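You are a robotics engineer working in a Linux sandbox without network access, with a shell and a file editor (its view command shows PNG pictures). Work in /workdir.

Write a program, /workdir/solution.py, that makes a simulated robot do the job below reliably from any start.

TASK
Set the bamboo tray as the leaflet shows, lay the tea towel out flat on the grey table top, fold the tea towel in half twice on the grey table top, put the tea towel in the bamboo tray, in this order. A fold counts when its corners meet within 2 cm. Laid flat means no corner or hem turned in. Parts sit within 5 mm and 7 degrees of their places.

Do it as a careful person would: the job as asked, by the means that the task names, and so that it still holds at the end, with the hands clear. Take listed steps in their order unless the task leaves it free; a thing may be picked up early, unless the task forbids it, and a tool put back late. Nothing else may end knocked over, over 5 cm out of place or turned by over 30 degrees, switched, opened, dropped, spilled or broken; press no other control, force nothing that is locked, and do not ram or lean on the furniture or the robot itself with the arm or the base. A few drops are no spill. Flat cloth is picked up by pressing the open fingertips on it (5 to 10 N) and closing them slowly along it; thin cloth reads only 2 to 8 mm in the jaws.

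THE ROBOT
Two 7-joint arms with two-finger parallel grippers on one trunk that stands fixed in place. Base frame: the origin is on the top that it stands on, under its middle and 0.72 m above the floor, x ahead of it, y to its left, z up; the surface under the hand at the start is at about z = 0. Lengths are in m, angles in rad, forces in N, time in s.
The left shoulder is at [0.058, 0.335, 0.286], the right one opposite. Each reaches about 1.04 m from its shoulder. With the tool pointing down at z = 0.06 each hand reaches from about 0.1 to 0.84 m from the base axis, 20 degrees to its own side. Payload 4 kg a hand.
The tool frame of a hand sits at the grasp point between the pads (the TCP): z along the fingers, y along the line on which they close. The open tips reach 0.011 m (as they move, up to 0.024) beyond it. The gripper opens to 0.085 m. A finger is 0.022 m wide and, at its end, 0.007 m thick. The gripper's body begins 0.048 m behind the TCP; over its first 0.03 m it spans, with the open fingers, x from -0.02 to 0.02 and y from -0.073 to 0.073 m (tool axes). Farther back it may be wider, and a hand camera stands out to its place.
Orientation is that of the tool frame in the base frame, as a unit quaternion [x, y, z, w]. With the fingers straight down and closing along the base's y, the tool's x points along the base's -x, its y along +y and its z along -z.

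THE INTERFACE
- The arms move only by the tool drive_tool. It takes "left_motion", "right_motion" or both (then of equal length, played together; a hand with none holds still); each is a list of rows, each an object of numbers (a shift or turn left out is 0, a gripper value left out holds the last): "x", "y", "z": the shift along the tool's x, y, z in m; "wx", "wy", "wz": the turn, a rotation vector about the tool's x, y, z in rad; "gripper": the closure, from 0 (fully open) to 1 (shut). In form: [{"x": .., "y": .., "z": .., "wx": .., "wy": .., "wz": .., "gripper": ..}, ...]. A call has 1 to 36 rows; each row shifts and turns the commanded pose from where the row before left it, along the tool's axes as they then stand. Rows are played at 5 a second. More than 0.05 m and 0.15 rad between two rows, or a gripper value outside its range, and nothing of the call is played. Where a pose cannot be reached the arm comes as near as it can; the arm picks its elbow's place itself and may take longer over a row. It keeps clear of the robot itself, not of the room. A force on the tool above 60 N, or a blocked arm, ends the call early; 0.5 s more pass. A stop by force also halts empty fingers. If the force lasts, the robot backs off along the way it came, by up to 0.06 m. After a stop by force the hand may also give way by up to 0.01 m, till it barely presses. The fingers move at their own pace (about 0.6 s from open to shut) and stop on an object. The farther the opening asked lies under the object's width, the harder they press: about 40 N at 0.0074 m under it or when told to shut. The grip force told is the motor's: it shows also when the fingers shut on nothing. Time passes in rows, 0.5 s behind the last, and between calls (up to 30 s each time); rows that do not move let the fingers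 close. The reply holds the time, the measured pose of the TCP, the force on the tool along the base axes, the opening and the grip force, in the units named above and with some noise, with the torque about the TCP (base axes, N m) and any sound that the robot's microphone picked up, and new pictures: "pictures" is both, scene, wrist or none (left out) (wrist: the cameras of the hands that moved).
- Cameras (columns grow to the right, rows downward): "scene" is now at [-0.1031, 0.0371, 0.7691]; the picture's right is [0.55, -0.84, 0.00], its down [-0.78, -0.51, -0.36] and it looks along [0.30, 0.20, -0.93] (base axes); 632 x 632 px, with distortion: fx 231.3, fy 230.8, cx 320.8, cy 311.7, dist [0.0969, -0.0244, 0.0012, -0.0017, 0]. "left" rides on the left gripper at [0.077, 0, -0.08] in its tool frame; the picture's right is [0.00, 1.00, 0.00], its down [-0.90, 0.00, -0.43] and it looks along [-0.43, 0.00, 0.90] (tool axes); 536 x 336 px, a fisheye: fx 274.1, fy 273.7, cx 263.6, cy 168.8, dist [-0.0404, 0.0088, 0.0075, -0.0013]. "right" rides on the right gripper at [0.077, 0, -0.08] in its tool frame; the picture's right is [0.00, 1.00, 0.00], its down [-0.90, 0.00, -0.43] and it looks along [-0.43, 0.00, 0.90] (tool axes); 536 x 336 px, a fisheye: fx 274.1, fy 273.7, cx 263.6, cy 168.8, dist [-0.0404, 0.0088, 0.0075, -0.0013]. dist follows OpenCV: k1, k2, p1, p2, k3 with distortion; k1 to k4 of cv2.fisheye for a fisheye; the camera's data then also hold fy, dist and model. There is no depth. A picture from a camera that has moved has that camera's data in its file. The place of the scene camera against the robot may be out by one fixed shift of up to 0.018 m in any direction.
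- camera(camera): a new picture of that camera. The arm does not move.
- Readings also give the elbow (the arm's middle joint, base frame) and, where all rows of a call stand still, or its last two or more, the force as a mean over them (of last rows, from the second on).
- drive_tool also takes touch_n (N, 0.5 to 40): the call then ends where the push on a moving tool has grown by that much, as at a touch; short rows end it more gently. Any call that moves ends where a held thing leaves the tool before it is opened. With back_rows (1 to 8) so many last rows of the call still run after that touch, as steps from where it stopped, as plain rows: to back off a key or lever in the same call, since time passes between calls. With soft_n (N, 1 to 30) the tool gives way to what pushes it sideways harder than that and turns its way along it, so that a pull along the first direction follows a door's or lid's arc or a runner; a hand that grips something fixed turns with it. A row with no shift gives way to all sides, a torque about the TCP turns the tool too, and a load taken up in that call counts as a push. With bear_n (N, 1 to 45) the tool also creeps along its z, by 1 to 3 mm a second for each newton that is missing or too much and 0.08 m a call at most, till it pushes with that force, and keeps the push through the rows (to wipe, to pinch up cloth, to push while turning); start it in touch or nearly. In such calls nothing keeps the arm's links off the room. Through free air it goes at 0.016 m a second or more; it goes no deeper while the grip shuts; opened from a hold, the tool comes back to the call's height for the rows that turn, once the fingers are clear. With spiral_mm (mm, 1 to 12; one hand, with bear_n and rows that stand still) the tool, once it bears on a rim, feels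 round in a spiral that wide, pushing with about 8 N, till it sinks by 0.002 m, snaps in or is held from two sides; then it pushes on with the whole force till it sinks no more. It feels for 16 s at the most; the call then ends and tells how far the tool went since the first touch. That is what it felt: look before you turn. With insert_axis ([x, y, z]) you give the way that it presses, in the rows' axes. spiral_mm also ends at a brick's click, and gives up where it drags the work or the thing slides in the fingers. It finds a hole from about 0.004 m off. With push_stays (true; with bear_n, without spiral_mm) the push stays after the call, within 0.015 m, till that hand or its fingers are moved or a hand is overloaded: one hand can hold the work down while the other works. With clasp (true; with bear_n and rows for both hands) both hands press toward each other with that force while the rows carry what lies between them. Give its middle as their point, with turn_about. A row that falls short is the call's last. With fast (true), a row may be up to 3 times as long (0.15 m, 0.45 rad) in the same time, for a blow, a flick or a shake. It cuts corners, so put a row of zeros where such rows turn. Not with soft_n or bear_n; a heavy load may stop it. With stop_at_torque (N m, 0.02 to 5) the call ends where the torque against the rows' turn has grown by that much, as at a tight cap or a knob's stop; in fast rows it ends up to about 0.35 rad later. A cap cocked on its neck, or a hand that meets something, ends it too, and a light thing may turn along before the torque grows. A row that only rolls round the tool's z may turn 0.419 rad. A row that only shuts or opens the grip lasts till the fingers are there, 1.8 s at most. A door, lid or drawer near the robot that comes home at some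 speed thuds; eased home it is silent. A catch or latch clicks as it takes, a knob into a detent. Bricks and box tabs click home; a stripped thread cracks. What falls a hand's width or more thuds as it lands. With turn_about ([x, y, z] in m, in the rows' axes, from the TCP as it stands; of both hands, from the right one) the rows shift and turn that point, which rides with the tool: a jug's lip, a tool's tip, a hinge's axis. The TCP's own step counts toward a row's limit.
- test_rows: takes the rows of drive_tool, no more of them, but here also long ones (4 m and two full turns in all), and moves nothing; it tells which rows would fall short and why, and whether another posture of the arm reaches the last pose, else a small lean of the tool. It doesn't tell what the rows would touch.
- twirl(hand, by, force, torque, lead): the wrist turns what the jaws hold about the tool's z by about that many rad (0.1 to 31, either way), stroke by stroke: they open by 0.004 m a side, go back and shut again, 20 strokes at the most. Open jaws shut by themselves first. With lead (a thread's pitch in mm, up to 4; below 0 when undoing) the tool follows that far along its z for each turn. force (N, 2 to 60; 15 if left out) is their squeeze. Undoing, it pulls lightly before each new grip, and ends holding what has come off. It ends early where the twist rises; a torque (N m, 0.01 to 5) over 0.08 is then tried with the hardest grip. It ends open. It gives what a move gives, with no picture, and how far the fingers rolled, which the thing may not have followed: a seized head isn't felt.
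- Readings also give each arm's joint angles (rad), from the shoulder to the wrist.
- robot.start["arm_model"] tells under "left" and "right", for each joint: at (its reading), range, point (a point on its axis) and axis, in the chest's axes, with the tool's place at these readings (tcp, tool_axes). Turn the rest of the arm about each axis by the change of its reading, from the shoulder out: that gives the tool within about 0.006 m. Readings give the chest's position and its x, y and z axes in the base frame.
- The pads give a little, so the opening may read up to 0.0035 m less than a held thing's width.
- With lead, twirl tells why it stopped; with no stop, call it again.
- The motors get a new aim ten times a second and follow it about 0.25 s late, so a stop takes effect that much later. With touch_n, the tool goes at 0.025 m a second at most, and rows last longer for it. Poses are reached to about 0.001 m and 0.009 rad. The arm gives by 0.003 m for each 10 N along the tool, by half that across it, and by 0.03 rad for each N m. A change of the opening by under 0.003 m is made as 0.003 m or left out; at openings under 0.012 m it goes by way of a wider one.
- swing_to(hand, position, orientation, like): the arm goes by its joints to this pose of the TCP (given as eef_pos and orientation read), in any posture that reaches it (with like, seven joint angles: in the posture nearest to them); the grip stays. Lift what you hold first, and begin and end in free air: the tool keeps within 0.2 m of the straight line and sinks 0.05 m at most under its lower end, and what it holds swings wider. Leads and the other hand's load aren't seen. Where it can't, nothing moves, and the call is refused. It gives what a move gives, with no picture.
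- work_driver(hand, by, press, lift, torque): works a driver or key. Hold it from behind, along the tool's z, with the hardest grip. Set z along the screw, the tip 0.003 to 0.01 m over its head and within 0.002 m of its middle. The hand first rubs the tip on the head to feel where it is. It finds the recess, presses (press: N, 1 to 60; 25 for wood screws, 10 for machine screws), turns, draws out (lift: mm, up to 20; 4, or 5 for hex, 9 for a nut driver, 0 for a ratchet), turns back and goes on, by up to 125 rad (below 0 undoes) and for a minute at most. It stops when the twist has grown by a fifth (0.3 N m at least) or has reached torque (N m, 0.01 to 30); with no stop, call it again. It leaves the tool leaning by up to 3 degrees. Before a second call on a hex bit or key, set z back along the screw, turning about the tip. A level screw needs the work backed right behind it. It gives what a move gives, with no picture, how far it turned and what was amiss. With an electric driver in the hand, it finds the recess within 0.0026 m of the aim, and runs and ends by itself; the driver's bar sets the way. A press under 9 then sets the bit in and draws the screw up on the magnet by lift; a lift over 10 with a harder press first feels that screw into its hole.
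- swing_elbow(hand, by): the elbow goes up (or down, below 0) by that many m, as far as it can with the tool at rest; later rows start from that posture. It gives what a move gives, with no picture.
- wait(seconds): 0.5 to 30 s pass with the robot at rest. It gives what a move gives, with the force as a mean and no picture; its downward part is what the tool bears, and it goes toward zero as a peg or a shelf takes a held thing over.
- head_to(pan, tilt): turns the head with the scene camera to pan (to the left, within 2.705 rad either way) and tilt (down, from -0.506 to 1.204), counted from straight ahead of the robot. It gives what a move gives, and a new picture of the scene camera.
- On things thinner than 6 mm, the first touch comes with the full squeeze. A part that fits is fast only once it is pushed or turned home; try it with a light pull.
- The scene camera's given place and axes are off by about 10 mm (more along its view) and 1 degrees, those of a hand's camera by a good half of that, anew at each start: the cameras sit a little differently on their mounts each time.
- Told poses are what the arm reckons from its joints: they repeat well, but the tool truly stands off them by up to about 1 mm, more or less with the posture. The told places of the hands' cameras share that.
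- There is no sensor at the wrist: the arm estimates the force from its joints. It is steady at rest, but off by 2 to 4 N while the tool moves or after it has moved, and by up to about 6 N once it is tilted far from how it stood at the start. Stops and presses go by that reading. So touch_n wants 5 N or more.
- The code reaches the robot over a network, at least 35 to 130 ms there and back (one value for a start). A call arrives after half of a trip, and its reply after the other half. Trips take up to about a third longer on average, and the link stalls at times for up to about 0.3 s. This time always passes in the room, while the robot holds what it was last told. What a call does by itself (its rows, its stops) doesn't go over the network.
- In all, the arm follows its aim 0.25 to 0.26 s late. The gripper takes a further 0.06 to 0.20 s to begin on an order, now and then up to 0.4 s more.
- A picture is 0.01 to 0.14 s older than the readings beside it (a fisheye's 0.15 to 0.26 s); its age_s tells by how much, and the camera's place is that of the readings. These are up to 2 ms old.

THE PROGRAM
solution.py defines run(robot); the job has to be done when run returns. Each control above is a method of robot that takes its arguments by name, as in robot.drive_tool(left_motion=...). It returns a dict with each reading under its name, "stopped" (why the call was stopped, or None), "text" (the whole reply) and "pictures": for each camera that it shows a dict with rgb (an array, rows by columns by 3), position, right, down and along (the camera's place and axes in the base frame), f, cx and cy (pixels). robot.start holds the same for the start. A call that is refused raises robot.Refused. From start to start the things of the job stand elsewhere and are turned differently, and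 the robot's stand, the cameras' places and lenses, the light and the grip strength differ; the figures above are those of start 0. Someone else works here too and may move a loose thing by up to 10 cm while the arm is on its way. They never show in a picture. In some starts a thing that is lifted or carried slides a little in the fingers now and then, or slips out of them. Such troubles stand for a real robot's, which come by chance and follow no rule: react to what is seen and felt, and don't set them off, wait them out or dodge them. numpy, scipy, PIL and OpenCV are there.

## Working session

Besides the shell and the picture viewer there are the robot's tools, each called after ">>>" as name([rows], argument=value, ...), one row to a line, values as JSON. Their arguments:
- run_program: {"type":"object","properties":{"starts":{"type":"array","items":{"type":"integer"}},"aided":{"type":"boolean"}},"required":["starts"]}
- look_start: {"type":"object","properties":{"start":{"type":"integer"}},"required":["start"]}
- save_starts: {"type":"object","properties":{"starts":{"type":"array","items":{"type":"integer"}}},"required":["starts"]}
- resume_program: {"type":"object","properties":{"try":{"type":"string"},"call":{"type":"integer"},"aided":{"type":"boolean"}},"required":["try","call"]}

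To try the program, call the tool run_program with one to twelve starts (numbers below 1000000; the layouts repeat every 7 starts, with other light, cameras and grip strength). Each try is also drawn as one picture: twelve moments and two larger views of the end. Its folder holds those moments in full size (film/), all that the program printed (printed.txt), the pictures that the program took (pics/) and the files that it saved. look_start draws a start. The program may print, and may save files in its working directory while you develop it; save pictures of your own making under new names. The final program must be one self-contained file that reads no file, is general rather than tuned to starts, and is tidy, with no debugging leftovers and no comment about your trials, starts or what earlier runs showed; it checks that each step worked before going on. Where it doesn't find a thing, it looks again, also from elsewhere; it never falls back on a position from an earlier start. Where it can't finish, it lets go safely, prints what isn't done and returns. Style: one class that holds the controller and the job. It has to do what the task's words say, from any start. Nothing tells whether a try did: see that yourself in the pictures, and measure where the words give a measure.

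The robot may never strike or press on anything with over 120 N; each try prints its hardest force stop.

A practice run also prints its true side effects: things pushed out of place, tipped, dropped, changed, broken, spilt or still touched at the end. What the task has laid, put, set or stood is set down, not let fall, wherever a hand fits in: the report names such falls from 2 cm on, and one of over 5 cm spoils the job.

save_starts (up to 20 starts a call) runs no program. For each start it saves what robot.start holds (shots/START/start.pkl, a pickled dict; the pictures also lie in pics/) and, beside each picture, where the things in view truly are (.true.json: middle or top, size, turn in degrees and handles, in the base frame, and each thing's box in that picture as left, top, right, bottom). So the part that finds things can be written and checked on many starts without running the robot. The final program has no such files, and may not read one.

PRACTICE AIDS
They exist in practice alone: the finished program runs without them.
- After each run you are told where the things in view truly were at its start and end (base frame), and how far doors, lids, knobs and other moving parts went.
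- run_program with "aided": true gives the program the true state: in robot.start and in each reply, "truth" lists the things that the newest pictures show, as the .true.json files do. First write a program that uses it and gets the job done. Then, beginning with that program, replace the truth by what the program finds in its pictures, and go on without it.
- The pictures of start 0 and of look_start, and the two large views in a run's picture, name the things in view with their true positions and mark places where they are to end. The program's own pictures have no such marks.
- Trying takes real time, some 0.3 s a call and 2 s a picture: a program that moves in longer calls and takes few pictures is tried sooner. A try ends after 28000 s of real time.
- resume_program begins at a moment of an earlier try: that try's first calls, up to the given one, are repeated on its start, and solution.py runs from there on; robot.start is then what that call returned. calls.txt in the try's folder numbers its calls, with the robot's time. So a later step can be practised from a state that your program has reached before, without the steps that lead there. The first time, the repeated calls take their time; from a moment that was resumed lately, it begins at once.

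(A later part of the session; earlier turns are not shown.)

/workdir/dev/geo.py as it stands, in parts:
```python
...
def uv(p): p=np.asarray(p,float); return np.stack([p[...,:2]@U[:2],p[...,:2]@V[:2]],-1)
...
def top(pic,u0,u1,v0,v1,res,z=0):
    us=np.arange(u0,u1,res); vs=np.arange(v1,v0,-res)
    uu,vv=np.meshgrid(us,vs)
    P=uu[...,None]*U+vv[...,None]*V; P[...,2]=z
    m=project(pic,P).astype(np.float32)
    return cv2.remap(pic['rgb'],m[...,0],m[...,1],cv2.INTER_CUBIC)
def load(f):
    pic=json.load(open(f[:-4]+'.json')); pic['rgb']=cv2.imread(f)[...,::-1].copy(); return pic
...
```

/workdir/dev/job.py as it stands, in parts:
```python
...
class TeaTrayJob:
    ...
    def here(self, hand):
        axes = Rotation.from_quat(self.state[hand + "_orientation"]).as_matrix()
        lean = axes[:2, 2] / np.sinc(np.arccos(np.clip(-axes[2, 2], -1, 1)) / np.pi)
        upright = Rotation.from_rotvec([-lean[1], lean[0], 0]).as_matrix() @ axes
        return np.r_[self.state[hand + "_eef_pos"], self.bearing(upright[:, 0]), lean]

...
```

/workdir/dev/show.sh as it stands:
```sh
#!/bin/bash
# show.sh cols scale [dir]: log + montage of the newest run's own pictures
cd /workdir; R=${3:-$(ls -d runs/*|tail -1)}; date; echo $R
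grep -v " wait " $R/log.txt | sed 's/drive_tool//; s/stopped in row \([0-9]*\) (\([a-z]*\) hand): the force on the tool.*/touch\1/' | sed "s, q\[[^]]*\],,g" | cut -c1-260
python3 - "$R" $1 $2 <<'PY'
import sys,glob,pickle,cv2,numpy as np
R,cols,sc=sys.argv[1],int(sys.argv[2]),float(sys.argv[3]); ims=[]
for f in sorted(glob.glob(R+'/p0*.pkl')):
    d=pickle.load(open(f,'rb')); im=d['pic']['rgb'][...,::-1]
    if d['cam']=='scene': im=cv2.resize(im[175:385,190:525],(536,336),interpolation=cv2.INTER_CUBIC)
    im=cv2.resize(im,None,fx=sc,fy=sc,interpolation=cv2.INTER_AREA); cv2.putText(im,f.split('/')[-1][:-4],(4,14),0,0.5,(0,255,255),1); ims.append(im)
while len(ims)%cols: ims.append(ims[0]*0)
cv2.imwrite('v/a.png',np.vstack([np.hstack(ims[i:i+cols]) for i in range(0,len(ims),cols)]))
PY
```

```bash
cd /workdir; dev/show.sh 4 0.7
```

```text
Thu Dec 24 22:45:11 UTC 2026
runs/029_start5
1  t474/2  r[0.2705, -0.0904, 0.049] w0.0851 F[-1.3, 0.0, 0.1] 
2  t477/8 {'touch_n': 5} r[0.2707, -0.0897, 0.0149] w0.0851 F[-0.4, -0.2, 3.5] touch12
3  t478/12 {'bear_n': 4} r[0.2705, -0.0901, 0.0149] w0.0851 F[-0.5, 0.7, 3.1] 
4  t486/45 {'bear_n': 4} r[0.2698, -0.2514, 0.0144] w0.0856 F[-0.3, 1.1, 4.3] 
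5  t488/52 {'bear_n': 4} r[0.2702, -0.3115, 0.0146] w0.0851 F[-2.4, 1.5, 3.4] 
6  t491/57  r[0.2695, -0.2992, 0.1678] w0.0847 F[0.0, 0.6, -1.3] 
8 camera right towel [[0.344, -0.397, -0.002], [0.341, -0.386, 0.007], [0.328, -0.383, -0.003], [0.333, -0.383, -0.002]] 0.28 0.021
9  t496/61  r[0.2698, -0.4402, 0.0119] w0.0651 F[0.3, -5.0, -1.6] 
11 camera right towel [[0.344, -0.397, -0.002], [0.341, -0.386, 0.007], [0.328, -0.383, -0.003], [0.333, -0.383, -0.002]] 0.28 0.021
12  t498/64  r[0.2695, -0.3856, 0.0054] w0.0649 F[1.0, -4.9, -0.7] 
13  t500/69  r[0.2705, -0.3856, 0.0076] w0.0044 F[0.1, -4.1, 2.5] 
15 camera right towel [[0.344, -0.398, 0.003], [0.341, -0.386, 0.009], [0.329, -0.384, 0.0], [0.332, -0.383, 0.001]] 0.28 0.021
16  t508/101  r[0.7714, -0.1865, 0.2244] w0.0044 F[-2.8, -3.2, 1.5] 
18 camera right towel [[0.752, -0.257, 0.217], [0.772, -0.259, 0.229], [0.748, -0.221, 0.217], [0.766, -0.244, 0.214]] 0.11 0.231
19  t514/126  r[0.6206, -0.1841, 0.1054] w0.0044 F[-1.9, -1.7, 0.2] 
20 camera scene towel [[0.592, -0.244, 0.088], [0.612, -0.251, 0.096], [0.608, -0.232, 0.087], [0.609, -0.234, 0.086]] 0.22 0.107
21  t515/137  r[0.5655, -0.1843, 0.0401] w0.0044 F[-1.5, -1.6, 0.1] 
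23 camera right towel [[0.549, -0.261, 0.034], [0.564, -0.258, 0.033], [0.561, -0.243, 0.026], [0.561, -0.245, 0.027]] 0.27 0.039
24 camera scene towel [[0.549, -0.261, 0.034], [0.564, -0.258, 0.032], [0.561, -0.243, 0.026], [0.561, -0.245, 0.027]] 0.27 0.039
25  t518/147  r[0.5655, -0.1845, 0.0398] w0.0253 F[-1.5, -1.2, -0.1] 
26  t519/151  r[0.529, -0.1841, 0.0756] w0.0253 F[-0.5, 0.0, -0.3] 
27  t521/153  r[0.5011, -0.1997, 0.1802] w0.0851 F[-1.2, -0.1, -1.2] 
29 camera right towel [[0.546, -0.263, 0.009], [0.561, -0.262, 0.015], [0.557, -0.243, 0.007], [0.556, -0.246, 0.009]] 0.29 0.023
```

View /workdir/v/a.png

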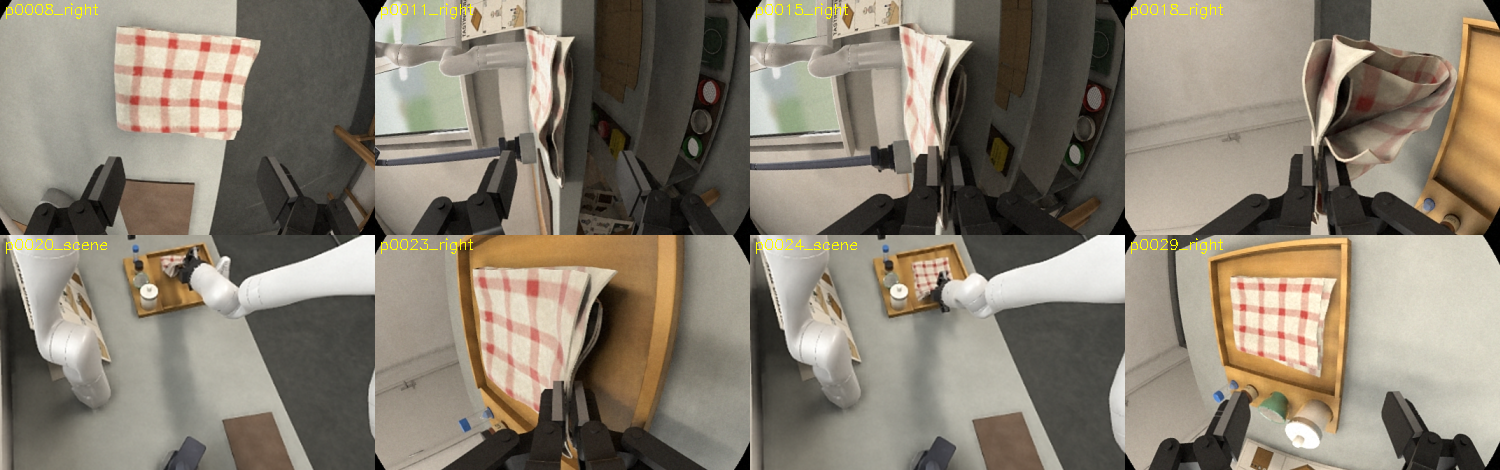

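```bash
cd /workdir; ls -t dev; for i in 6 7 8 9 10 11 12 13 14 15; do echo "#### e$i"; cat dev/e$i.py; done; for d in runs/0{09,1?,2[0-5]}_*; do echo $d $(head -c 0 $d/printed.txt) $(tail -1 $d/calls.txt); done
```

```text
job.py
e20.py
e19.py
e18.py
e17.py
e16.py
e15.py
harness.py
e14.py
e13.py
e12.py
e11.py
e10.py
crop.py
e9.py
e8.py
e7.py
e6.py
lay.py
e5.py
e4.py
e3.py
show.sh
cal0.py
e2.py
e1.py
base.py
mont.py
geo.py
#### e6
def run(robot):
    r=Spy(robot); j=r.job=TeaTrayJob(r); L='left'; R='right'
    def board():
        r.camera(camera='scene'); t=r.truth.get('short parts board'); log('board',t and (r3(uv(t['centre'])),t['yaw']-45))
    j.swing(R,P(0.3,-0.22,0.25,0)); look(j,R); board()
    j.move(R,P(0.345,-0.23,0.03,-10))
    j.move(R,P(0.345,-0.23,0.0,-10),step=0.004,touch_n=5)
    z=j.here(R)[2]
    j.drive({R:[{},{}]},bear_n=12)
    j.move(R,P(0.06,-0.23,j.here(R)[2],0),step=0.02,bear_n=12)
    j.move(R,P(0.06,-0.23,0.06,0),P(0.1,-0.35,0.2,-45)); board()
    j.swing(R,P(0.02,-0.44,0.3,-45))
    j.move(L,P(0.85,0.08,0.2,90)); look(j,L)
    pinch(j,{L:P(0.955,0.166,0,90)})
    j.move(L,*[P(*a) for a in [(0.94,0.15,0.1,90),(0.89,0.08,0.3,60,25,0),(0.87,0,0.48,30,50,-15),(0.82,-0.18,0.49,0,50,-35),(0.4,-0.25,0.5,0,30,-70),(0.12,-0.28,0.48,20,25,-110)]])
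    tw(r)
    j.move(L,P(0.3,-0.14,0.22,40),P(0.46,0.02,0.04,45,8,135),step=0.03)
    tw(r)
    j.swing(R,P(0.15,-0.25,0.22,0)); look(j,R)
#### e7
def run(robot):
    r=Spy(robot); j=r.job=TeaTrayJob(r); L='left'; R='right'
    j.move(R,P(0.3,-0.18,0.16,30)); look(j,R); c=tw(r)
    pinch(j,{R:cp(j,R,c,3,2,0)})
    look(j,R)
    j.follow({L:[P(0.46,0.0,0.12,45),P(0.42,-0.2,0.3,-20)],R:[P(0.38,-0.16,0.12,66),P(0.23,-0.2,0.3,0)]})
    j.follow({L:[P(0.44,-0.2,0.3,-20)],R:[P(0.19,-0.2,0.3,0)]},step=0.003,touch_n=5)
    l,rr=uv(j.here(L))[0]-0.003,uv(j.here(R))[0]+0.003; log('span',l-rr)
    def both(*a): j.follow({L:[P(l,v,z,-20,*k) for v,z,*k in a],R:[P(rr,v,z,0,*k) for v,z,*k in a]},step=0.03)
    both((-0.42,0.39,10,-90)); j.state=r.wait(seconds=1); tw(r)
    both((-0.40,0.37,10,-90),(-0.3,0.31),(-0.1,0.12),(0.03,0.036,8,90))
    tw(r)
    j.set_opening([L,R],0.04)
    j.follow({L:[P(l,0.03,0.08,-20,8,90),P(0.55,-0.05,0.25,0)],R:[P(rr,0.03,0.08,0),P(0.3,-0.13,0.3,0)]},opening=0.085)
    look(j,R); tw(r)
#### e8
def run(robot):
    r=Spy(robot); j=r.job=TeaTrayJob(r); L='left'; R='right'
    c=tw(r); a=c[2]-c[1]
    j.follow({R:[P(0.28,-0.2,0.15,55)],L:[P(0.45,-0.02,0.2,-125)]})
    pinch(j,{R:hp(j,R,c[1],a,c[3]),L:j.reachable(L,P(0.405,0.005,0.025,-125))})
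    c=lay(j,0.27,0.0)
#### e9
def run(robot):
    r=Spy(robot); j=r.job=TeaTrayJob(r); L='left'; R='right'
    j.swing(R,P(0.3,-0.35,0.2,-90))
    j.move(R,P(0.45,-0.24,0.06,-90,45,90))
    j.swing(L,P(0.46,-0.1,0.2,85))
    for op,inw in [(0.04,0.015),(0.04,0.005),(0.024,0.006),(0.03,0.0)]:
        r.towel=True; r.camera(camera=R); c=np.array(r.truth['tea towel']['own_corners'])
        p=hp(j,L,c[3],c[2]-c[3],c[0],along=0.016,inw=inw); log(op,inw)
        pinch(j,{L:p},op=op); r.camera(camera=R)
        j.move(L,j.raised(j.here(L),0.025),step=0.01); look(j,R)
        j.move(L,j.raised(j.here(L),-0.018),step=0.01); j.set_opening([L],0.04); j.move(L,j.raised(j.here(L),0.04)); j.state=r.wait(seconds=0.5)
    r.camera(camera=R)
#### e10
def run(robot):
    r=Spy(robot); j=r.job=TeaTrayJob(r); L='left'; R='right'
    j.follow({L:[P(0.48,-0.1,0.15,85)],R:[P(0.4,-0.3,0.2,-90)]}); j.swing(L,P(0.48,0.0,0.2,180)); j.swing(R,P(0.15,-0.05,0.15,0))
    c=tw(r)
    j.move(R,P(0.15,0.04,0.07,0))
    pinch(j,{R:P(0.152,0.095,0.025,0),L:j.reachable(L,P(0.476,0.098,0.025,180))})
    j.state=r.wait(seconds=0.5); r.camera(camera=L); c=uvz(np.array(r.truth['tea towel']['own_corners']))
    a,b=uvz(j.here(L)),uvz(j.here(R)); e={L:np.array([a[0],c[3][1]+0.012]),R:np.array([b[0],c[0][1]+0.012])}; s={L:a[:2],R:b[:2]}
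    ways={h:[j.reachable(h,P(*(s[h]+(e[h]-s[h])*t),z,180 if h==L else 0,lean,90)) for t,z,lean in [(0.1,0.06,0),(0.3,0.115,0),(0.5,0.135,10),(0.75,0.11,20),(0.93,0.065,30),(1,0.034,30)]] for h in HANDS}
    j.follow(ways,step=0.02); tw(r)
    j.set_opening([L,R],0.03,2)
    j.follow({h:[j.here(h)+np.r_[-0.025*V,0.04,0,0,0]] for h in HANDS},step=0.02)
    j.follow({L:[P(0.55,-0.1,0.25,180)],R:[P(0.28,-0.1,0.25,0)]},opening=0.085); look(j,R); c=tw(r)
    j.move(L,P(0.65,0.0,0.25,180)); j.move(R,P(0.44,-0.15,0.2,-90))
    m=(c[2]+c[3])/2; f=(c[0]+c[1])/2; 
    s=uv(m)+[-0.005,0.06]
    pinch(j,{R:P(*s,0.025,-90)}); look(j,R); c=np.array(r.truth['tea towel']['own_corners']); e=uv((c[0]+c[1])/2)+[0.012,0.06]
    j.move(R,*[P(*(s+(e-s)*t),z,-90,lean,0) for t,z,lean in [(0.1,0.07,0),(0.3,0.14,0),(0.5,0.165,0),(0.75,0.13,10),(0.93,0.075,20),(1,0.04,20)]],step=0.02); look(j,R)
    j.set_opening([R],0.03,2); j.move(R,j.here(R)+np.r_[-0.015*U,0.04,0,0,0],step=0.02)
    j.move(R,P(0.22,-0.15,0.18,0),opening=0.085); look(j,R)
    j.move(R,P(0.22,-0.28,0.06,-90,45,90)); look(j,R)
#### e11
def run(robot):
    r=Spy(robot); j=r.job=TeaTrayJob(r); L='left'; R='right'
    j.follow({L:[P(0.48,-0.1,0.15,85)],R:[P(0.4,-0.3,0.2,-90)]}); j.swing(L,P(0.48,0.0,0.2,180)); j.swing(R,P(0.33,-0.25,0.1,-90))
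    j.move(R,P(0.33,-0.25,0.03,-90)); j.move(R,P(0.33,-0.25,0.0,-90),step=0.004,touch_n=5); j.drive({R:[{},{}]},bear_n=12)
    z=j.here(R)[2]; j.move(R,P(0.33,-0.29,z,-80),P(0.05,-0.27,z,-80),step=0.02,bear_n=12); j.move(R,P(0.05,-0.27,0.08,-80),P(0.2,-0.2,0.15,0))
    c=tw(r)
    pinch2(j,{R:hp(j,R,c[0],c[3]-c[0],c[1],0.018,0.018),L:hp(j,L,c[3],c[0]-c[3],c[1],0.018,0.018)})
    tc(j,L)
    c=lay(j,0.27,0.0,travel=0.3)
#### e12
def run(robot):
    r=Spy(robot); j=r.job=TeaTrayJob(r); L='left'; R='right'
    def T(): r.camera(camera='scene'); return np.array(r.truth['tea towel']['own_corners'])
    c=T()
    for op,inw in [(0.04,0.026),(0.04,0.02),(0.04,0.013),(0.05,0.03),(0.05,0.02),(0.032,0.022),(0.032,0.016),(0.04,0.026),(0.04,0.02)]:
        ps={R:hp(j,R,c[0],c[3]-c[0],c[1],0.018,inw),L:hp(j,L,c[3],c[0]-c[3],c[1],0.018,inw)}
        try: pinch2(j,ps,op)
        except SystemExit: pass
        w0=[j.width(h) for h in HANDS]
        j.follow({h:[j.raised(j.here(h),0.04)] for h in HANDS},step=0.015); c1=T()
        rel=lambda c:[r3(1000*(uvz(c[i])-uvz(j.here(h))*[1,1,k]),0) for h,i in((L,3),(R,0))]
        k=1; o=f'RES {op} {inw} w {w0} {[j.width(h) for h in HANDS]} held {rel(c1)}'
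        j.follow({h:[j.raised(j.here(h),-0.034)+np.r_[-0.01*V,0,0,0,0]] for h in HANDS},step=0.015); j.set_opening(HANDS,0.04); j.follow({h:[j.raised(j.here(h),0.04)] for h in HANDS}); c2=T(); k=0
        log(o,'after',rel(c2),'far moved',r3(1000*uv(c2[[2,1]]-c[[2,1]]),0),r.truth['tea towel']['lies_open'],r.truth['tea towel']['top_z']); c=c2
    j.follow({L:[P(0.55,-0.1,0.25,180)],R:[P(0.28,-0.15,0.22,0)]},opening=0.085); look(j,R)
#### e13
def run(robot):
    r=Spy(robot); j=r.job=TeaTrayJob(r); L='left'; R='right'
    c=tw(r)
    pinch2(j,{R:hp(j,R,c[0],c[3]-c[0],c[1],0.018,0.014),L:hp(j,L,c[3],c[0]-c[3],c[1],0.018,0.014)},0.036)
    j.follow({h:[j.raised(j.here(h),0.01),j.raised(j.here(h),0.01)+np.r_[-0.11*V,0,0,0,0]] for h in HANDS},step=0.02)
    c=tw(r)
    fold(j,{L:c[2,:2]-0.018*U-0.015*V,R:c[1,:2]+0.018*U-0.015*V},0.105,25)
    j.follow({L:[P(0.55,-0.05,0.25,180)],R:[P(0.36,-0.1,0.25,0)]},opening=0.085); c=tc(j,R)
    j.move(L,P(0.65,0.0,0.25,180)); j.move(R,P(0.2,-0.1,0.15,-90))
    s=(c[0]+c[1])[:2]/2+0.016*U-0.06*V
    pinch2(j,{R:j.pose(s,0.025,Y(-90))},0.04); c=tc(j,R)
    fold(j,{R:(c[2]+c[3])[:2]/2-0.015*U-0.06*V},0.14,25,0.04)
    j.move(R,P(0.4,-0.08,0.18,-90),opening=0.085); look(j,R)
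    j.move(R,P(0.36,-0.25,0.06,-90,45,90)); look(j,R)
#### e14
def run(robot):
    r=Spy(robot); j=r.job=TeaTrayJob(r); L='left'; R='right'
    def T(): r.camera(camera='scene'); return np.array(r.truth['tea towel']['own_corners'])
    c=T(); j.move(R,P(0.17,-0.08,0.12,-90))
    for op,inw,side,f in [(0.04,0.03,0.04,8),(0.06,0.04,0.04,8),(0.05,0.036,0.03,14),(0.07,0.045,0.05,8),(0.04,0.03,0.06,14)]:
        s=(c[0]+c[1])[:2]/2; a=(c[2]+c[3])[:2]/2-s; a/=np.linalg.norm(a); b=j.turned(a,-np.pi/2)
        try: pinch2(j,{R:j.pose(s+inw*a+side*b,0.025,j.bearing(b))},op,f)
        except SystemExit: pass
        w0=j.width(R); j.move(R,j.raised(j.here(R),0.07),step=0.015); c1=T(); r.camera(camera=R)
        rel=lambda c:[r3(1000*(uvz(c[i])-uvz(j.here(R))*[1,1,0]),0) for i in(0,1)]
        o=f'RES {op} {inw} {side} {f} w {w0} {j.width(R)} held {rel(c1)}'
        j.move(R,j.raised(j.here(R),-0.064),step=0.015); j.drive({R:[{},{},dict(gripper=j.closure(op/2)),dict(gripper=j.closure(op)),{},{}]},bear_n=4); j.move(R,j.raised(j.here(R),0.06)); c2=T(); r.camera(camera=R)
        log(o,'after',rel(c2),'far moved',r3(1000*uv(c2[[2,3]]-c[[2,3]]),0),r.truth['tea towel']['lies_open'],r.truth['tea towel']['top_z']); c=c2
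#### e15
def run(robot):
    r=Spy(robot); j=r.job=TeaTrayJob(r); L='left'; R='right'
    c=tw(r)
    pinch2(j,{R:hp(j,R,c[0],c[3]-c[0],c[1],0.018,0.014),L:hp(j,L,c[3],c[0]-c[3],c[1],0.018,0.014)},0.036)
    c=lay3(j,0.27,(0.43,-0.17),0,0.3)
    pinch2(j,{R:hp(j,R,c[1],c[2]-c[1],c[0],0.018,0.014),L:hp(j,L,c[2],c[1]-c[2],c[0],0.018,0.014)},0.036)
    c=tw(r)
    fold(j,{L:c[3,:2]-0.018*V-0.02*U,R:c[0,:2]+0.018*V-0.02*U},0.105,25)
    j.follow({L:[P(0.45,-0.02,0.2,-90),P(0.65,0.0,0.25,-90)],R:[P(0.36,-0.2,0.25,90)]},opening=0.085); c=tc(j,R)
runs/009_start5 153 209.6 s camera
runs/010_start5 166 228.2 s camera
runs/011_start5 180 247.4 s camera
runs/012_start5 177 247.1 s camera
runs/013_start5 180 252.6 s camera
runs/014_start5 208 288.2 s camera
runs/015_start5 165 234.8 s camera
runs/016_start5 186 269.2 s camera
runs/017_start5 203 311.2 s camera
runs/018_start5 260 362.5 s camera
runs/019_start5 298 451.2 s camera
runs/020_start5 272 398.0 s drive_tool
runs/021_start5 354 527.6 s camera
runs/022_start5 299 445.6 s camera
runs/023_start5 340 497.3 s camera
runs/024_start5 283 427.0 s drive_tool
runs/025_start5 289 429.1 s drive_tool
```

View /workdir/start0/pics/000_left.png

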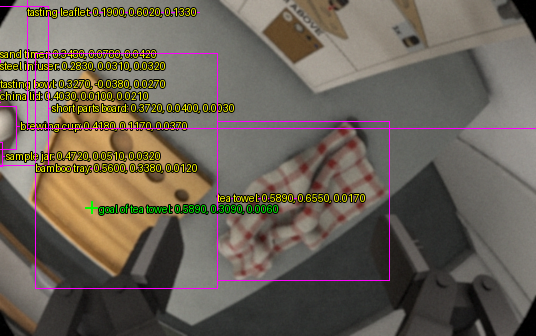

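```bash
cd /workdir; python3 - <<'EOF'
import glob,pickle,cv2,numpy as np,sys
sys.path.insert(0,'dev')
from geo import *
ims=[]
for R in ['009','010','011','012','013','014','015','016','017','018','020']:
    for f in sorted(glob.glob(f'runs/{R}_start5/p0*.pkl')):
        d=pickle.load(open(f,'rb'))
        if d['cam']=='scene': continue
        h=d['cam']; z=d['state'][h+'_eef_pos'][2]
        if z<0.13: continue
        t=[t for t in d['truth'] if t['name']=='tea towel']
        if not t: continue
        c=uv(np.array(t[0]['own_corners'])); m=c.mean(0)
        u0,v0=(0.05,-0.38) if m[0]<0.7 else (0.6,-0.2)
        im=top(d['pic'],u0,u0+0.5,v0,v0+0.5,0.002)[:250,:250,::-1].copy()
        for i,p in enumerate(c): cv2.putText(im,str(i),(int((p[0]-u0)/0.002)-3,int((v0+0.5-p[1])/0.002)+4),0,0.4,(255,0,0),1)
        cv2.putText(im,R+' '+f.split('/')[-1][2:-4],(2,12),0,0.4,(0,255,255),1); ims.append(im)
print(len(ims))
cols=6
while len(ims)%cols: ims.append(ims[0]*0)
cv2.imwrite('v/a.png',np.vstack([np.hstack(ims[i:i+cols]) for i in range(0,len(ims),cols)]))
EOF
cat dev/e3.py dev/e4.py dev/e5.py; cat runs/016_start5/log.txt | cut -c1-150 | head -30
```

```text
16
def run(robot):
    r=Spy(robot); j=r.job=TeaTrayJob(r); L='left'; R='right'
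    pinch(j,{R:P(0.143,-0.157,0,10)})
    j.follow({L:[P(0.46,-0.1,0.1,0),P(0.47,-0.15,0.26,0)],R:[P(0.143,-0.16,0.1,10),P(0.1,-0.15,0.26,0)]})
    j.follow({L:[P(0.47,-0.11,0.18,0),P(0.47,0.02,0.06,0),P(0.47,0.1,0.035,0,15,160)],R:[P(0.1,-0.11,0.18,0),P(0.1,0.02,0.06,-15),P(0.1,0.09,0.035,-30)]})
    j.set_opening([R],0.04)
    j.move(R,P(0.11,0.08,0.1,-45),P(0.2,-0.1,0.2,-45))
    look(j,R); c=tw(r)
    pinch(j,{R:cp(j,R,c,1,2,0)})
    look(j,R)
    j.follow({L:[P(0.47,0.08,0.12,0,10,180),P(0.47,0.03,0.28,0)],R:[P(0.21,-0.02,0.12,20),P(0.17,0.03,0.28,0)]})
    tw(r)
    j.follow({L:[P(0.47,-0.0,0.22,0),P(0.47,-0.14,0.08,0),P(0.47,-0.25,0.038,0)],R:[P(0.17,-0.0,0.22,0),P(0.17,-0.14,0.08,0),P(0.17,-0.25,0.038,0)]},step=0.03)
    tw(r)
    j.set_opening([L,R],0.04)
    j.follow({L:[P(0.47,-0.26,0.1,0),P(0.6,-0.25,0.25,0)],R:[P(0.17,-0.26,0.1,0),P(0.3,-0.15,0.25,-90)]},opening=0.085)
    look(j,R); tw(r)
def run(robot):
    r=Spy(robot); j=r.job=TeaTrayJob(r); L='left'; R='right'
    j.set_opening([L],0.04)
    j.move(L,P(0.47,0.1,0.1,0,15,160),P(0.4,-0.08,0.16,-30))
    look(j,L); c=tw(r)
    pinch(j,{L:cp(j,L,c,3,0,2)})
    look(j,L)
    j.follow({R:[P(0.12,0.05,0.08,-20),P(0.16,-0.03,0.3,0)],L:[P(0.38,-0.05,0.1,-20),P(0.46,-0.03,0.3,0)]})
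    j.state=r.wait(seconds=1); tw(r)
    j.follow({L:[P(0.46,-0.02,0.22,0),P(0.46,-0.14,0.08,0),P(0.46,-0.25,0.038,0)],R:[P(0.16,-0.02,0.22,0),P(0.16,-0.14,0.08,0),P(0.16,-0.25,0.038,0)]},step=0.03)
    tw(r)
    j.set_opening([L,R],0.04)
    j.follow({L:[P(0.46,-0.26,0.1,0),P(0.55,-0.15,0.25,-170)],R:[P(0.16,-0.26,0.1,0),P(0.15,-0.15,0.25,0)]},opening=0.085)
    look(j,R); look(j,L); tw(r)
def run(robot):
    r=Spy(robot); j=r.job=TeaTrayJob(r); L='left'; R='right'
    j.follow({L:[P(0.5,-0.05,0.12,-170)],R:[P(0.12,-0.17,0.1,0)]})
    look(j,L); look(j,R); c=tw(r)
    j.follow({L:[P(0.46,-0.05,0.14,-170)],R:[P(0.16,-0.15,0.1,0)]})
    pinch(j,{L:j.reachable(L,P(0.443,-0.022,0,-178)),R:P(0.185,-0.115,0,20)})
    look(j,L); look(j,R)
    j.follow({R:[P(0.17,-0.14,0.12,10),P(0.16,-0.2,0.3,0)],L:[P(0.45,-0.08,0.12,-178),P(0.45,-0.2,0.3,-178)]})
    j.state=r.wait(seconds=1); tw(r)
    j.follow({L:[P(0.46,-0.18,0.24,-178),P(0.46,-0.04,0.08,-178),P(0.46,0.1,0.036,-178,12,160)],R:[P(0.17,-0.18,0.24,0),P(0.17,-0.04,0.08,0),P(0.17,0.1,0.036,0)]},step=0.03)
    tw(r)
    j.set_opening([L,R],0.04)
    j.follow({L:[P(0.46,0.1,0.08,-178,12,160),P(0.5,-0.03,0.22,-170)],R:[P(0.17,0.09,0.07,0),P(0.15,-0.05,0.22,0)]},opening=0.085)
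    look(j,R); look(j,L); tw(r)
1 drive_tool t236/4  r[0.3, -0.1789, 0.1597] w0.0851 F[-2.3, 0.4, -1.0] q[0.9, 0.6, -0.2, 1.5, 0.1, 1.0, 0.2] 
2 wait t238/7 {'seconds': 0.5} 
3 camera right towel [[0.231, -0.205, 0.001], [0.226, -0.193, 0.036], [0.47, 0.036, 0.015], [0.383, -0.158, 0.001]] 0.39 0.039
4 camera scene towel [[0.231, -0.205, 0.001], [0.226, -0.193, 0.036], [0.47, 0.036, 0.015], [0.383, -0.158, 0.001]] 0.39 0.039
5 drive_tool t240/14  r[0.3768, -0.1326, 0.0334] w0.0405 F[-1.3, 0.2, -0.3] q[0.9, 1.0, -0.3, 1.3, 0.3, 0.9, 0.7] 
6 drive_tool t241/18 {'touch_n': 5} r[0.3777, -0.1336, 0.0248] w0.0407 F[-1.0, 0.3, 0.8] q[0.9, 1.0, -0.3, 1.3, 0.3, 0.9, 0.7] stopped in row 5 (right
7 drive_tool t249/45 {'bear_n': 7} r[0.3785, -0.1337, 0.0263] w0.0073 F[-0.1, 1.6, 7.1] q[0.9, 1.0, -0.3, 1.3, 0.3, 0.9, 0.7] 
8 wait t250/49 {'seconds': 0.5} 
9 camera right towel [[0.231, -0.203, 0.001], [0.231, -0.19, 0.036], [0.47, 0.036, 0.015], [0.378, -0.155, 0.001]] 0.37 0.039
10 drive_tool t253/63  l[0.4194, -0.2005, 0.3007] w0.0024 F[-1.5, -0.2, -1.2] q[0.1, 0.3, -0.4, 1.5, 0.1, 1.3, -1.0] r[0.2304, -0.1986, 0.2975] w0.005
11 drive_tool t255/68 {'touch_n': 5} l[0.4195, -0.2006, 0.3003] w0.0024 F[-3.5, -1.9, -0.5] q[0.1, 0.3, -0.4, 1.5, 0.1, 1.3, -1.0] r[0.2262, -0.1989, 
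span 0.18732299397640206
12 drive_tool t257/78  l[0.4177, -0.4192, 0.3898] w0.0024 F[-0.2, -0.3, -1.4] q[0.4, 0.7, -0.3, 0.6, 0.2, 1.7, -1.1] r[0.2301, -0.4207, 0.3884] w0.004
13 wait t258/84 {'seconds': 1} 
14 camera scene towel [[0.156, -0.392, 0.159], [0.274, -0.399, 0.099], [0.436, -0.43, 0.368], [0.211, -0.43, 0.354]] 0.15 0.383
15 drive_tool t263/105  l[0.4175, 0.0298, 0.0354] w0.0024 F[-2.2, -1.1, 0.8] q[0.1, 0.5, -0.1, 2.5, 0.4, 0.3, -1.0] r[0.2324, 0.0301, 0.0366] w0.0044 
16 camera scene towel [[0.163, -0.107, 0.003], [0.281, -0.206, 0.001], [0.435, 0.026, 0.01], [0.214, 0.026, 0.005]] 0.44 0.035
17 drive_tool t265/110  l[0.4173, 0.0294, 0.0353] w0.0405 F[-1.1, -0.6, 0.4] q[0.1, 0.5, -0.1, 2.5, 0.4, 0.3, -1.0] r[0.2319, 0.0303, 0.0365] w0.04 F[
18 drive_tool t268/114  l[0.5489, -0.0503, 0.249] w0.0851 F[-1.8, -0.3, -1.6] q[-0.2, 0.2, -0.2, 1.8, 0.0, 1.1, -0.8] r[0.3007, -0.1305, 0.2998] w0.08
19 wait t269/115 {'seconds': 0.5} 
20 camera right towel [[0.163, -0.107, 0.003], [0.281, -0.206, 0.001], [0.429, 0.037, 0.029], [0.218, 0.019, 0.004]] 0.46 0.035
21 camera scene towel [[0.163, -0.107, 0.003], [0.281, -0.206, 0.001], [0.429, 0.037, 0.029], [0.218, 0.019, 0.004]] 0.46 0.035
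```

View /workdir/v/a.png

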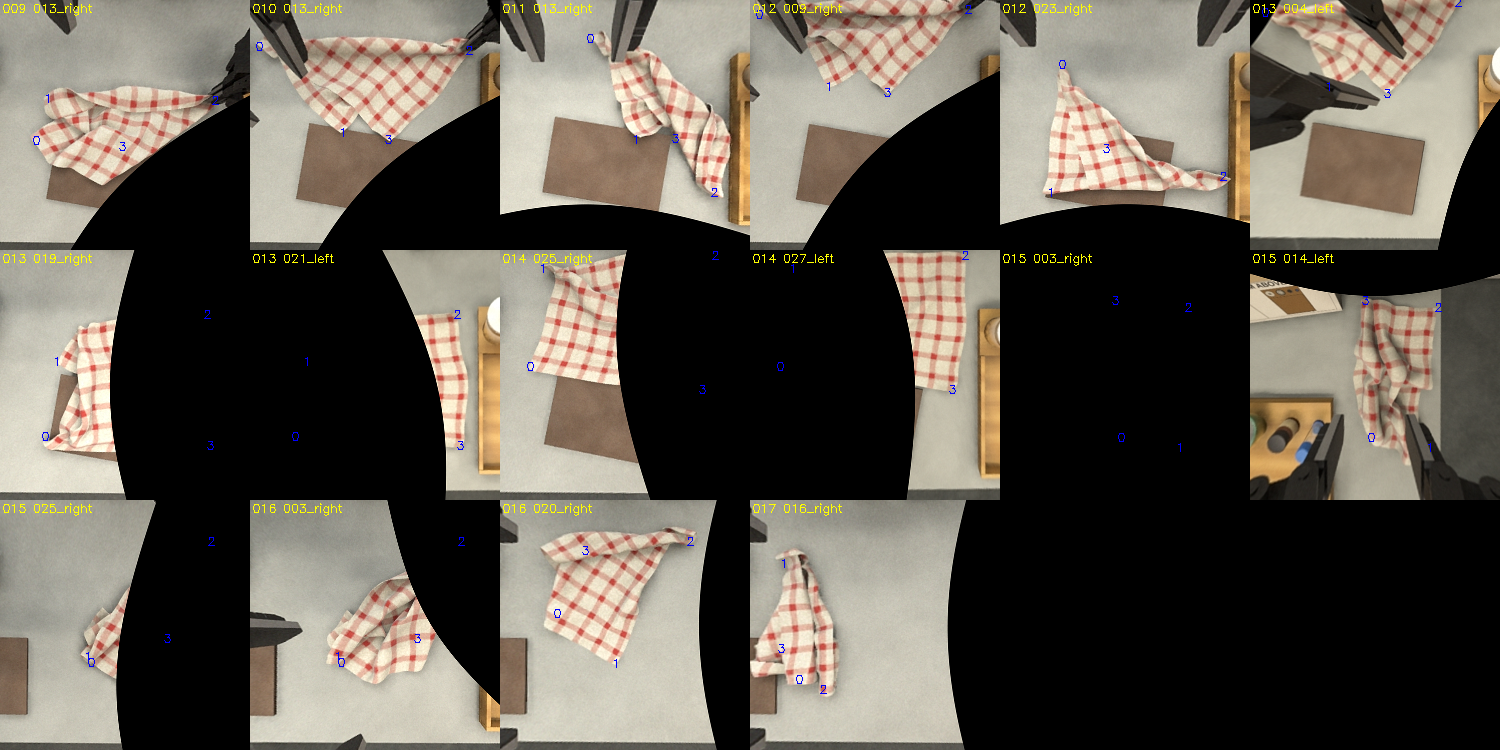

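```bash
cd /workdir; cat dev/cal0.py dev/e1.py dev/e2.py; ls runs | head -30; ls runs/006_start0 runs/007* | head -60; python3 -c "
import pickle
d=pickle.load(open('shots/3/start.pkl','rb')); print(d.keys()); print({k:v for k,v in d['pictures']['left'].items() if k!='rgb'})"
```

```text
import sys; PRI=eval(sys.argv[1])
import sys,glob; sys.path.insert(0,'dev')
from geo import *
from scipy.optimize import least_squares
from scipy.ndimage import gaussian_filter1d, map_coordinates
def corr(pic,c):
    M=np.column_stack([pic['right'],pic['down'],pic['along']]); q=dict(pic)
    q['position']=pic['position']+M@c[:3]; M=M@Rot.from_rotvec(c[3:6]).as_matrix()
    q['right'],q['down'],q['along']=M.T; q['f']=pic['f']*(1+c[6]); q['fy']=pic['fy']*(1+c[6]); q['cx']=pic['cx']+c[7]*274;q['cy']=pic['cy']+c[8]*274; return q
def back(pic,px,z):
    a=(px[:,0]-pic['cx'])/pic['f']; b=(px[:,1]-pic['cy'])/pic['fy']; td=np.hypot(a,b); k=pic['dist']
    t=np.linspace(0,1.4,1000); t2=t*t; t=np.interp(td,t*(1+t2*(k[0]+t2*(k[1]+t2*(k[2]+t2*k[3])))),t)
    d=np.outer(np.sin(t)*a/td,pic['right'])+np.outer(np.sin(t)*b/td,pic['down'])+np.outer(np.cos(t),pic['along'])
    s=(z-pic['position'][2])/d[:,2]; return pic['position']+d*s[:,None],s
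def edges(pic,img,P,N,w):
    t=np.linspace(-w,w,41); Q=P[:,None]+t[None,:,None]*N[:,None]; m=project(pic,Q)
    v=map_coordinates(img,[m[...,1],m[...,0]],order=1,cval=np.nan)
    g=np.gradient(gaussian_filter1d(v,1,axis=1),axis=1); ok=np.isfinite(g).all(1); g=np.nan_to_num(g)
    i=g[:,1:-1].argmax(1)+1; r=np.arange(len(P)); a,b,c=g[r,i-1],g[r,i],g[r,i+1]
    off=np.clip(0.5*(a-c)/(a-2*b+c-1e-9),-1,1); px=project(pic,P+((t[i]+off*(t[1]-t[0]))[:,None])*N)
    ok&=(i>1)&(i<39)&~((px[:,1]>195)&(np.abs(np.abs(px[:,0]-264)-190)<115))
    return px,ok
for st in (5,4):
    ds=[pickle.load(open(f,'rb')) for f in sorted(glob.glob(f'runs/008_start{st}/p*left.pkl'))[int(sys.argv[3]):14:2]]
    pics=[d['pic'] for d in ds]
    x=np.r_[np.zeros(9),[-0.089,0.12,0.03],[-0.010,0.12,0.021],[0.056,0.12,0.017],[0.107,0.12,0.011],0,0,0]
    c0=np.array([0.56,0.338,0])
    for w in (0.012,0.008,0.004,0.003):
        obs=[]
        for p in pics:
            q=corr(p,x); f=cv2.GaussianBlur(p['rgb'].astype(np.float32),(0,0),0.8); L=f.sum(2); C=-(f[...,0]-f[...,2])/(f.sum(2)+20)
            for k in range(4):
                a=np.linspace(0,2*np.pi,40,endpoint=False); N=np.column_stack([np.cos(a),np.sin(a),0*a]); cu,cv,r=x[9+3*k:12+3*k]
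                P=c0+xy(cu,cv,0.018)+r*N; px,ok=edges(q,L,P,N,min(w,r*0.8)); obs.append((p,px[ok],k,0.018))
            for k,(n,h,t,l) in enumerate([(U,.13,V,.16),(-U,.13,V,.16),(V,.16,U,.13),(-V,.16,U,.13)]):
                z=0.0 if (q['position']-c0)@n>h else 0.024
                P=c0+n*h+np.outer(np.linspace(-l+.015,l-.015,25),t)+[0,0,z]; px,ok=edges(q,C,P,np.tile(n,(25,1)),w*1.3); obs.append((p,px[ok],(n,h),z))
        def res(x):
            o=[]
            for p,px,k,z in obs:
                P,s=back(corr(p,x),px,z); P=P-c0-xy(x[21],x[22])
                if isinstance(k,int): cu,cv,r=x[9+3*k:12+3*k]; o.append((np.linalg.norm(uv(P)-[cu,cv],axis=1)-r)/s*274)
                else: o.append((P@k[0]-k[1]-x[23])/s*274*float(sys.argv[2]))
            return np.r_[np.concatenate(o),x[6:9]*PRI,x[21:23]*30000+x[23]*1e-3]
        x[6:9]=0
        for it in range(4):
            W=1/np.sqrt(1+(res(x)/max(0.5,w*200))**2); W[-5:]=1
            s=least_squares(lambda x:res(x)*W,x,x_scale=0.001,method='lm',max_nfev=100); x=s.x
    print(st,np.round(x[:9]*1000,1),np.round(x[9:]*1000,1).tolist(),np.median(np.abs(s.fun)).round(2))
    for p in pics:
        o=''
        for pp,px,k,z in obs:
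            if pp is p and isinstance(k,int) and len(px)>20:
                P,_=back(corr(p,x),px,z); cu,cv,r=x[9+3*k:12+3*k]; d=uv(P-c0-xy(x[21],x[22]))-[cu,cv]
                f=least_squares(lambda c:np.linalg.norm(d-c[:2],axis=1)-c[2],[0,0,r],loss='soft_l1',f_scale=0.0003)
                o+=str(np.round(f.x*1000,1))+'%.2f  '%(np.median(abs(f.fun))*1000)
        if st==4: print('    ',o)
def run(robot):
    r=Spy(robot); j=r.job=TeaTrayJob(r); T=dict(r.truth)
    j.swing('right',P(0.02,-0.44,0.3,-45))
    j.swing('left',P(0.62,-0.1,0.27,-35)); r.camera(camera='left')
    for a in [(0.63,-0.06,0.12,-125),(0.63,-0.08,0.22,-170),(0.63,-0.06,0.22,100),(0.63,-0.05,0.11,60),(0.62,-0.04,0.11,0),(0.6,-0.04,0.16,0,25,0)]:
        j.move('left',P(*a)); r.camera(camera='left')
    j.move('left',P(0.56,-0.1,0.2,0),P(0.5,-0.05,0.25,-90,50,90)); r.camera(camera='left')
    for a in [(0.28,-0.22,0.25,-90),(0.28,-0.22,0.2,-180),(0.28,-0.22,0.2,0)]:
        j.move('left',P(*a)); r.camera(camera='left')
    for n in ['brewing cup','steel infuser','china lid','tasting bowl','sample jar','sand timer']:
        c=T[n]['centre']; top=T[n]['foot_top_z'][1]
        j.move('left',j.pose(c[:2]-0.05*j.heading(Y(-45)),0.13,Y(-45))); r.camera(camera='left')
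        j.move('left',j.pose(c[:2],max(top+0.035,0.105),Y(-45))); r.camera(camera='left')
        j.move('left',j.raised(j.here('left'),0.02))
    j.move('left',P(0.5,-0.1,0.2,0))
    for g in np.arange(0.1,1.01,0.1):
        j.drive({'left':[dict(gripper=float(g))]})
    j.move('left',P(0.8,0.1,0.3,0),opening=0.085)
    j.swing('right',P(0.3,-0.25,0.25,-45))
    for a in [(0.42,-0.15,0.2,-90,25,0),(0.45,-0.15,0.2,100,25,0),(0.47,-0.1,0.15,0,45,0)]:
        j.move('right',P(*a)); r.camera(camera='right')
def run(robot):
    r=Spy(robot); j=r.job=TeaTrayJob(r); T=dict(r.truth); L='left'
    def look():
        r.camera(camera=L); j.state=r.wait(seconds=0.6); r.camera(camera=L)
    j.swing('right',P(0.02,-0.44,0.3,-45))
    j.swing(L,P(0.62,-0.1,0.27,-35)); look()
    for a in [(0.63,-0.06,0.12,-125),(0.63,-0.08,0.22,-170),(0.63,-0.06,0.22,100),(0.63,-0.05,0.11,60),(0.62,-0.04,0.11,0),(0.6,-0.04,0.16,0,25,0)]:
        j.move(L,P(*a)); look()
    c0=np.array([0.56,0.338])
    W=[c0+xy(u,0.115) for u in (-0.0925,-0.0145,0.053,0.1055)]
    for n,w,H,dia,depth,yaw,floor in [('brewing cup',0,.062,.056,.03,-45,0.03),('steel infuser',0,.052,.058,.009,-45,0.05),('china lid',0,.029,.014,.013,-45,0.09),('tasting bowl',1,.042,.058,.016,45,0.03),('sample jar',2,.052,.032,.022,-45,0.03),('sand timer',3,.072,.022,.028,0,0.03)]:
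        r.camera(camera='scene'); T.update(r.truth)
        c=T[n]['centre']; top=T[n]['foot_top_z'][1]; op=min(0.085,dia+0.024)
        z=top-depth+j.tip_reach(dia)
        j.move(L,j.pose(j.here(L)[:2],0.17,j.here(L)[3]),j.pose(c[:2],0.17,Y(yaw)),j.pose(c[:2],top+0.04,Y(yaw)),opening=op)
        j.state=r.wait(seconds=0.5); r.camera(camera=L)
        j.move(L,j.pose(c[:2],z,Y(yaw)),step=0.02)
        j.set_opening([L],0,3)
        j.move(L,j.pose(c[:2],z+0.03,Y(yaw)),step=0.02); j.state=r.wait(seconds=0.5); r.camera(camera=L)
        foot=z-0.006
        j.move(L,j.pose(c[:2],foot+0.12,Y(yaw)),j.pose(W[w],foot+0.12,Y(0)),j.pose(W[w],foot+floor+(0.04 if n=='steel infuser' else 0),Y(0)),step=0.03)
        j.state=r.wait(seconds=0.5); r.camera(camera=L); log(n,r.truth.get(n),'foot',foot)
        j.move(L,j.pose(W[w],foot,Y(0)),step=0.003,touch_n=6); log('foot z',j.here(L)[2]-foot)
        j.set_opening([L],op,2)
        j.move(L,j.raised(j.here(L),0.05),step=0.025); j.state=r.wait(seconds=0.5); r.camera(camera=L); log(n,r.truth.get(n))
    j.move(L,P(0.62,-0.06,0.2,0)); look()
    j.move(L,P(0.65,0.0,0.2,90)); look()
002_start1
003_start0
004_start0
005_start3
005_start5
006_start0
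006_start1
006_start2
006_start3
006_start4
006_start5
006_start6
007_start12
007_start2
007_start4
007_start6
008_start4
008_start5
009_start5
010_start5
011_start5
012_start5
013_start5
014_start5
015_start5
016_start5
017_start5
018_start5
019_start5
020_start5
runs/006_start0:
calls.txt
film
film.png
pics
printed.txt
shot_001_scene.pkl
shot_002_left.pkl
shot_003_left.pkl
shot_004_left.pkl
shot_005_left.pkl
shot_006_left.pkl
shot_007_left.pkl
shot_008_left.pkl
shot_009_left.pkl
shot_010_left.pkl
shot_011_left.pkl
shot_012_left.pkl
shot_013_left.pkl
shot_014_left.pkl
shot_015_left.pkl
shot_016_left.pkl
shot_017_left.pkl
shot_018_right.pkl
shot_019_right.pkl
shot_020_right.pkl
solution.py

runs/007_start12:
calls.txt
film
film.png
log.txt
p0003_left.pkl
p0005_left.pkl
p0007_left.pkl
p0010_left.pkl
p0012_left.pkl
p0014_left.pkl
p0016_left.pkl
p0018_left.pkl
p0020_left.pkl
p0022_left.pkl
p0024_left.pkl
p0026_left.pkl
p0028_left.pkl
p0031_left.pkl
p0033_left.pkl
p0036_left.pkl
p0038_left.pkl
p0041_left.pkl
p0043_left.pkl
p0046_left.pkl
p0048_left.pkl
p0051_left.pkl
p0053_left.pkl
p0069_right.pkl
p0071_right.pkl
p0073_right.pkl
pics
dict_keys(['stopped', 'text', 'time_s', 'left_eef_pos', 'left_orientation', 'left_wrist_force', 'left_ft_torque', 'left_width', 'left_grip_force', 'left_joint angles', 'left_elbow', 'right_eef_pos', 'right_orientation', 'right_wrist_force', 'right_ft_torque', 'right_width', 'right_grip_force', 'right_joint angles', 'right_elbow', 'chest position', 'chest axes', 'head pan, tilt', 'pictures', 'arm_model'])
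{'position': array([0.3375, 0.4908, 0.4201]), 'right': array([-0.0014,  1.    ,  0.0014]), 'down': array([9.019e-01, 6.000e-04, 4.321e-01]), 'along': array([ 0.4321,  0.0018, -0.9019]), 'f': 274.1, 'cx': 263.6, 'cy': 168.8, 'fy': 273.7, 'dist': array([-0.0404,  0.0088,  0.0075, -0.0013]), 'model': 'fisheye', 'age_s': 0.198}
```

```bash
cd /workdir; python3 - <<'EOF'
import pickle,cv2,numpy as np,sys
sys.path.insert(0,'dev')
from geo import *
ims=[]
for s in range(12):
    d=pickle.load(open(f'shots/{s}/start.pkl','rb'))
    im=top(d['pictures']['scene'],-0.2,1.05,-0.45,0.5,0.0033)[:285,:375,::-1].copy()
    cv2.putText(im,str(s),(2,12),0,0.5,(0,255,255),1); ims.append(im)
cols=4
cv2.imwrite('v/a.png',np.vstack([np.hstack(ims[i:i+cols]) for i in range(0,len(ims),cols)]))
EOF
```

```text
(no output)
```

View /workdir/v/a.png

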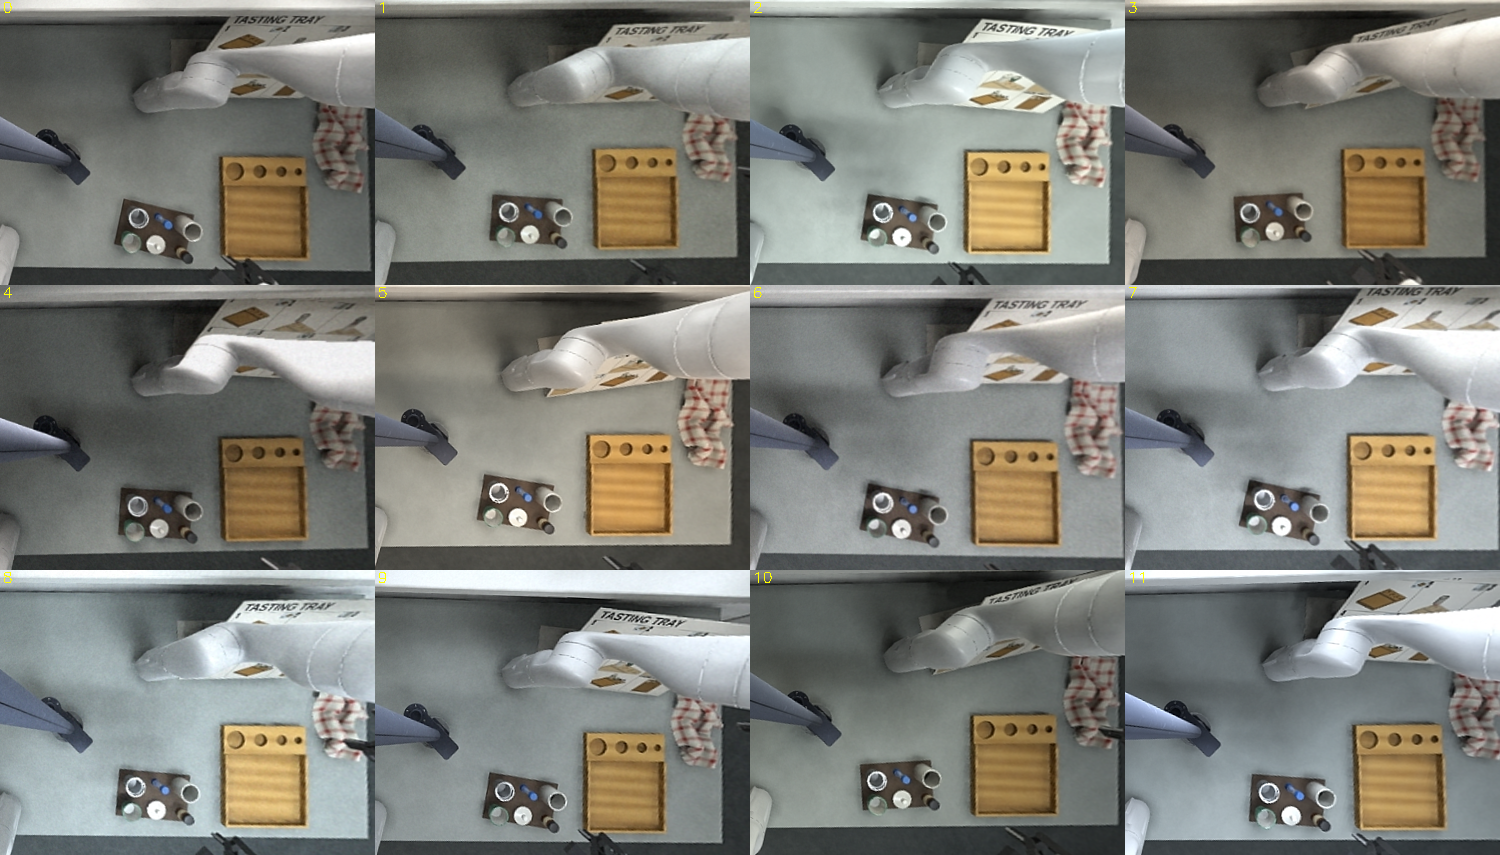

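```bash
cd /workdir; python3 - <<'EOF'
import pickle,cv2,numpy as np,sys,glob
ims=[]
for R,ns in [('007_start12',[3,5,18,20,22,24]),('007_start4',[18,20,22,26,33,38]),('007_start2',[18,20,22,41,46,51])]:
    for n in ns:
        d=pickle.load(open(f'runs/{R}/p{n:04d}_left.pkl','rb')); im=d['pic']['rgb'][...,::-1].copy()
        cv2.putText(im,f'{R} {n}',(2,12),0,0.5,(0,255,255),1); ims.append(im)
cols=3
cv2.imwrite('v/a.png',np.vstack([np.hstack(ims[i:i+cols]) for i in range(0,9,cols)]))
cv2.imwrite('v/b.png',np.vstack([np.hstack(ims[i:i+cols]) for i in range(9,18,cols)]))
EOF
```

```text
(no output)
```

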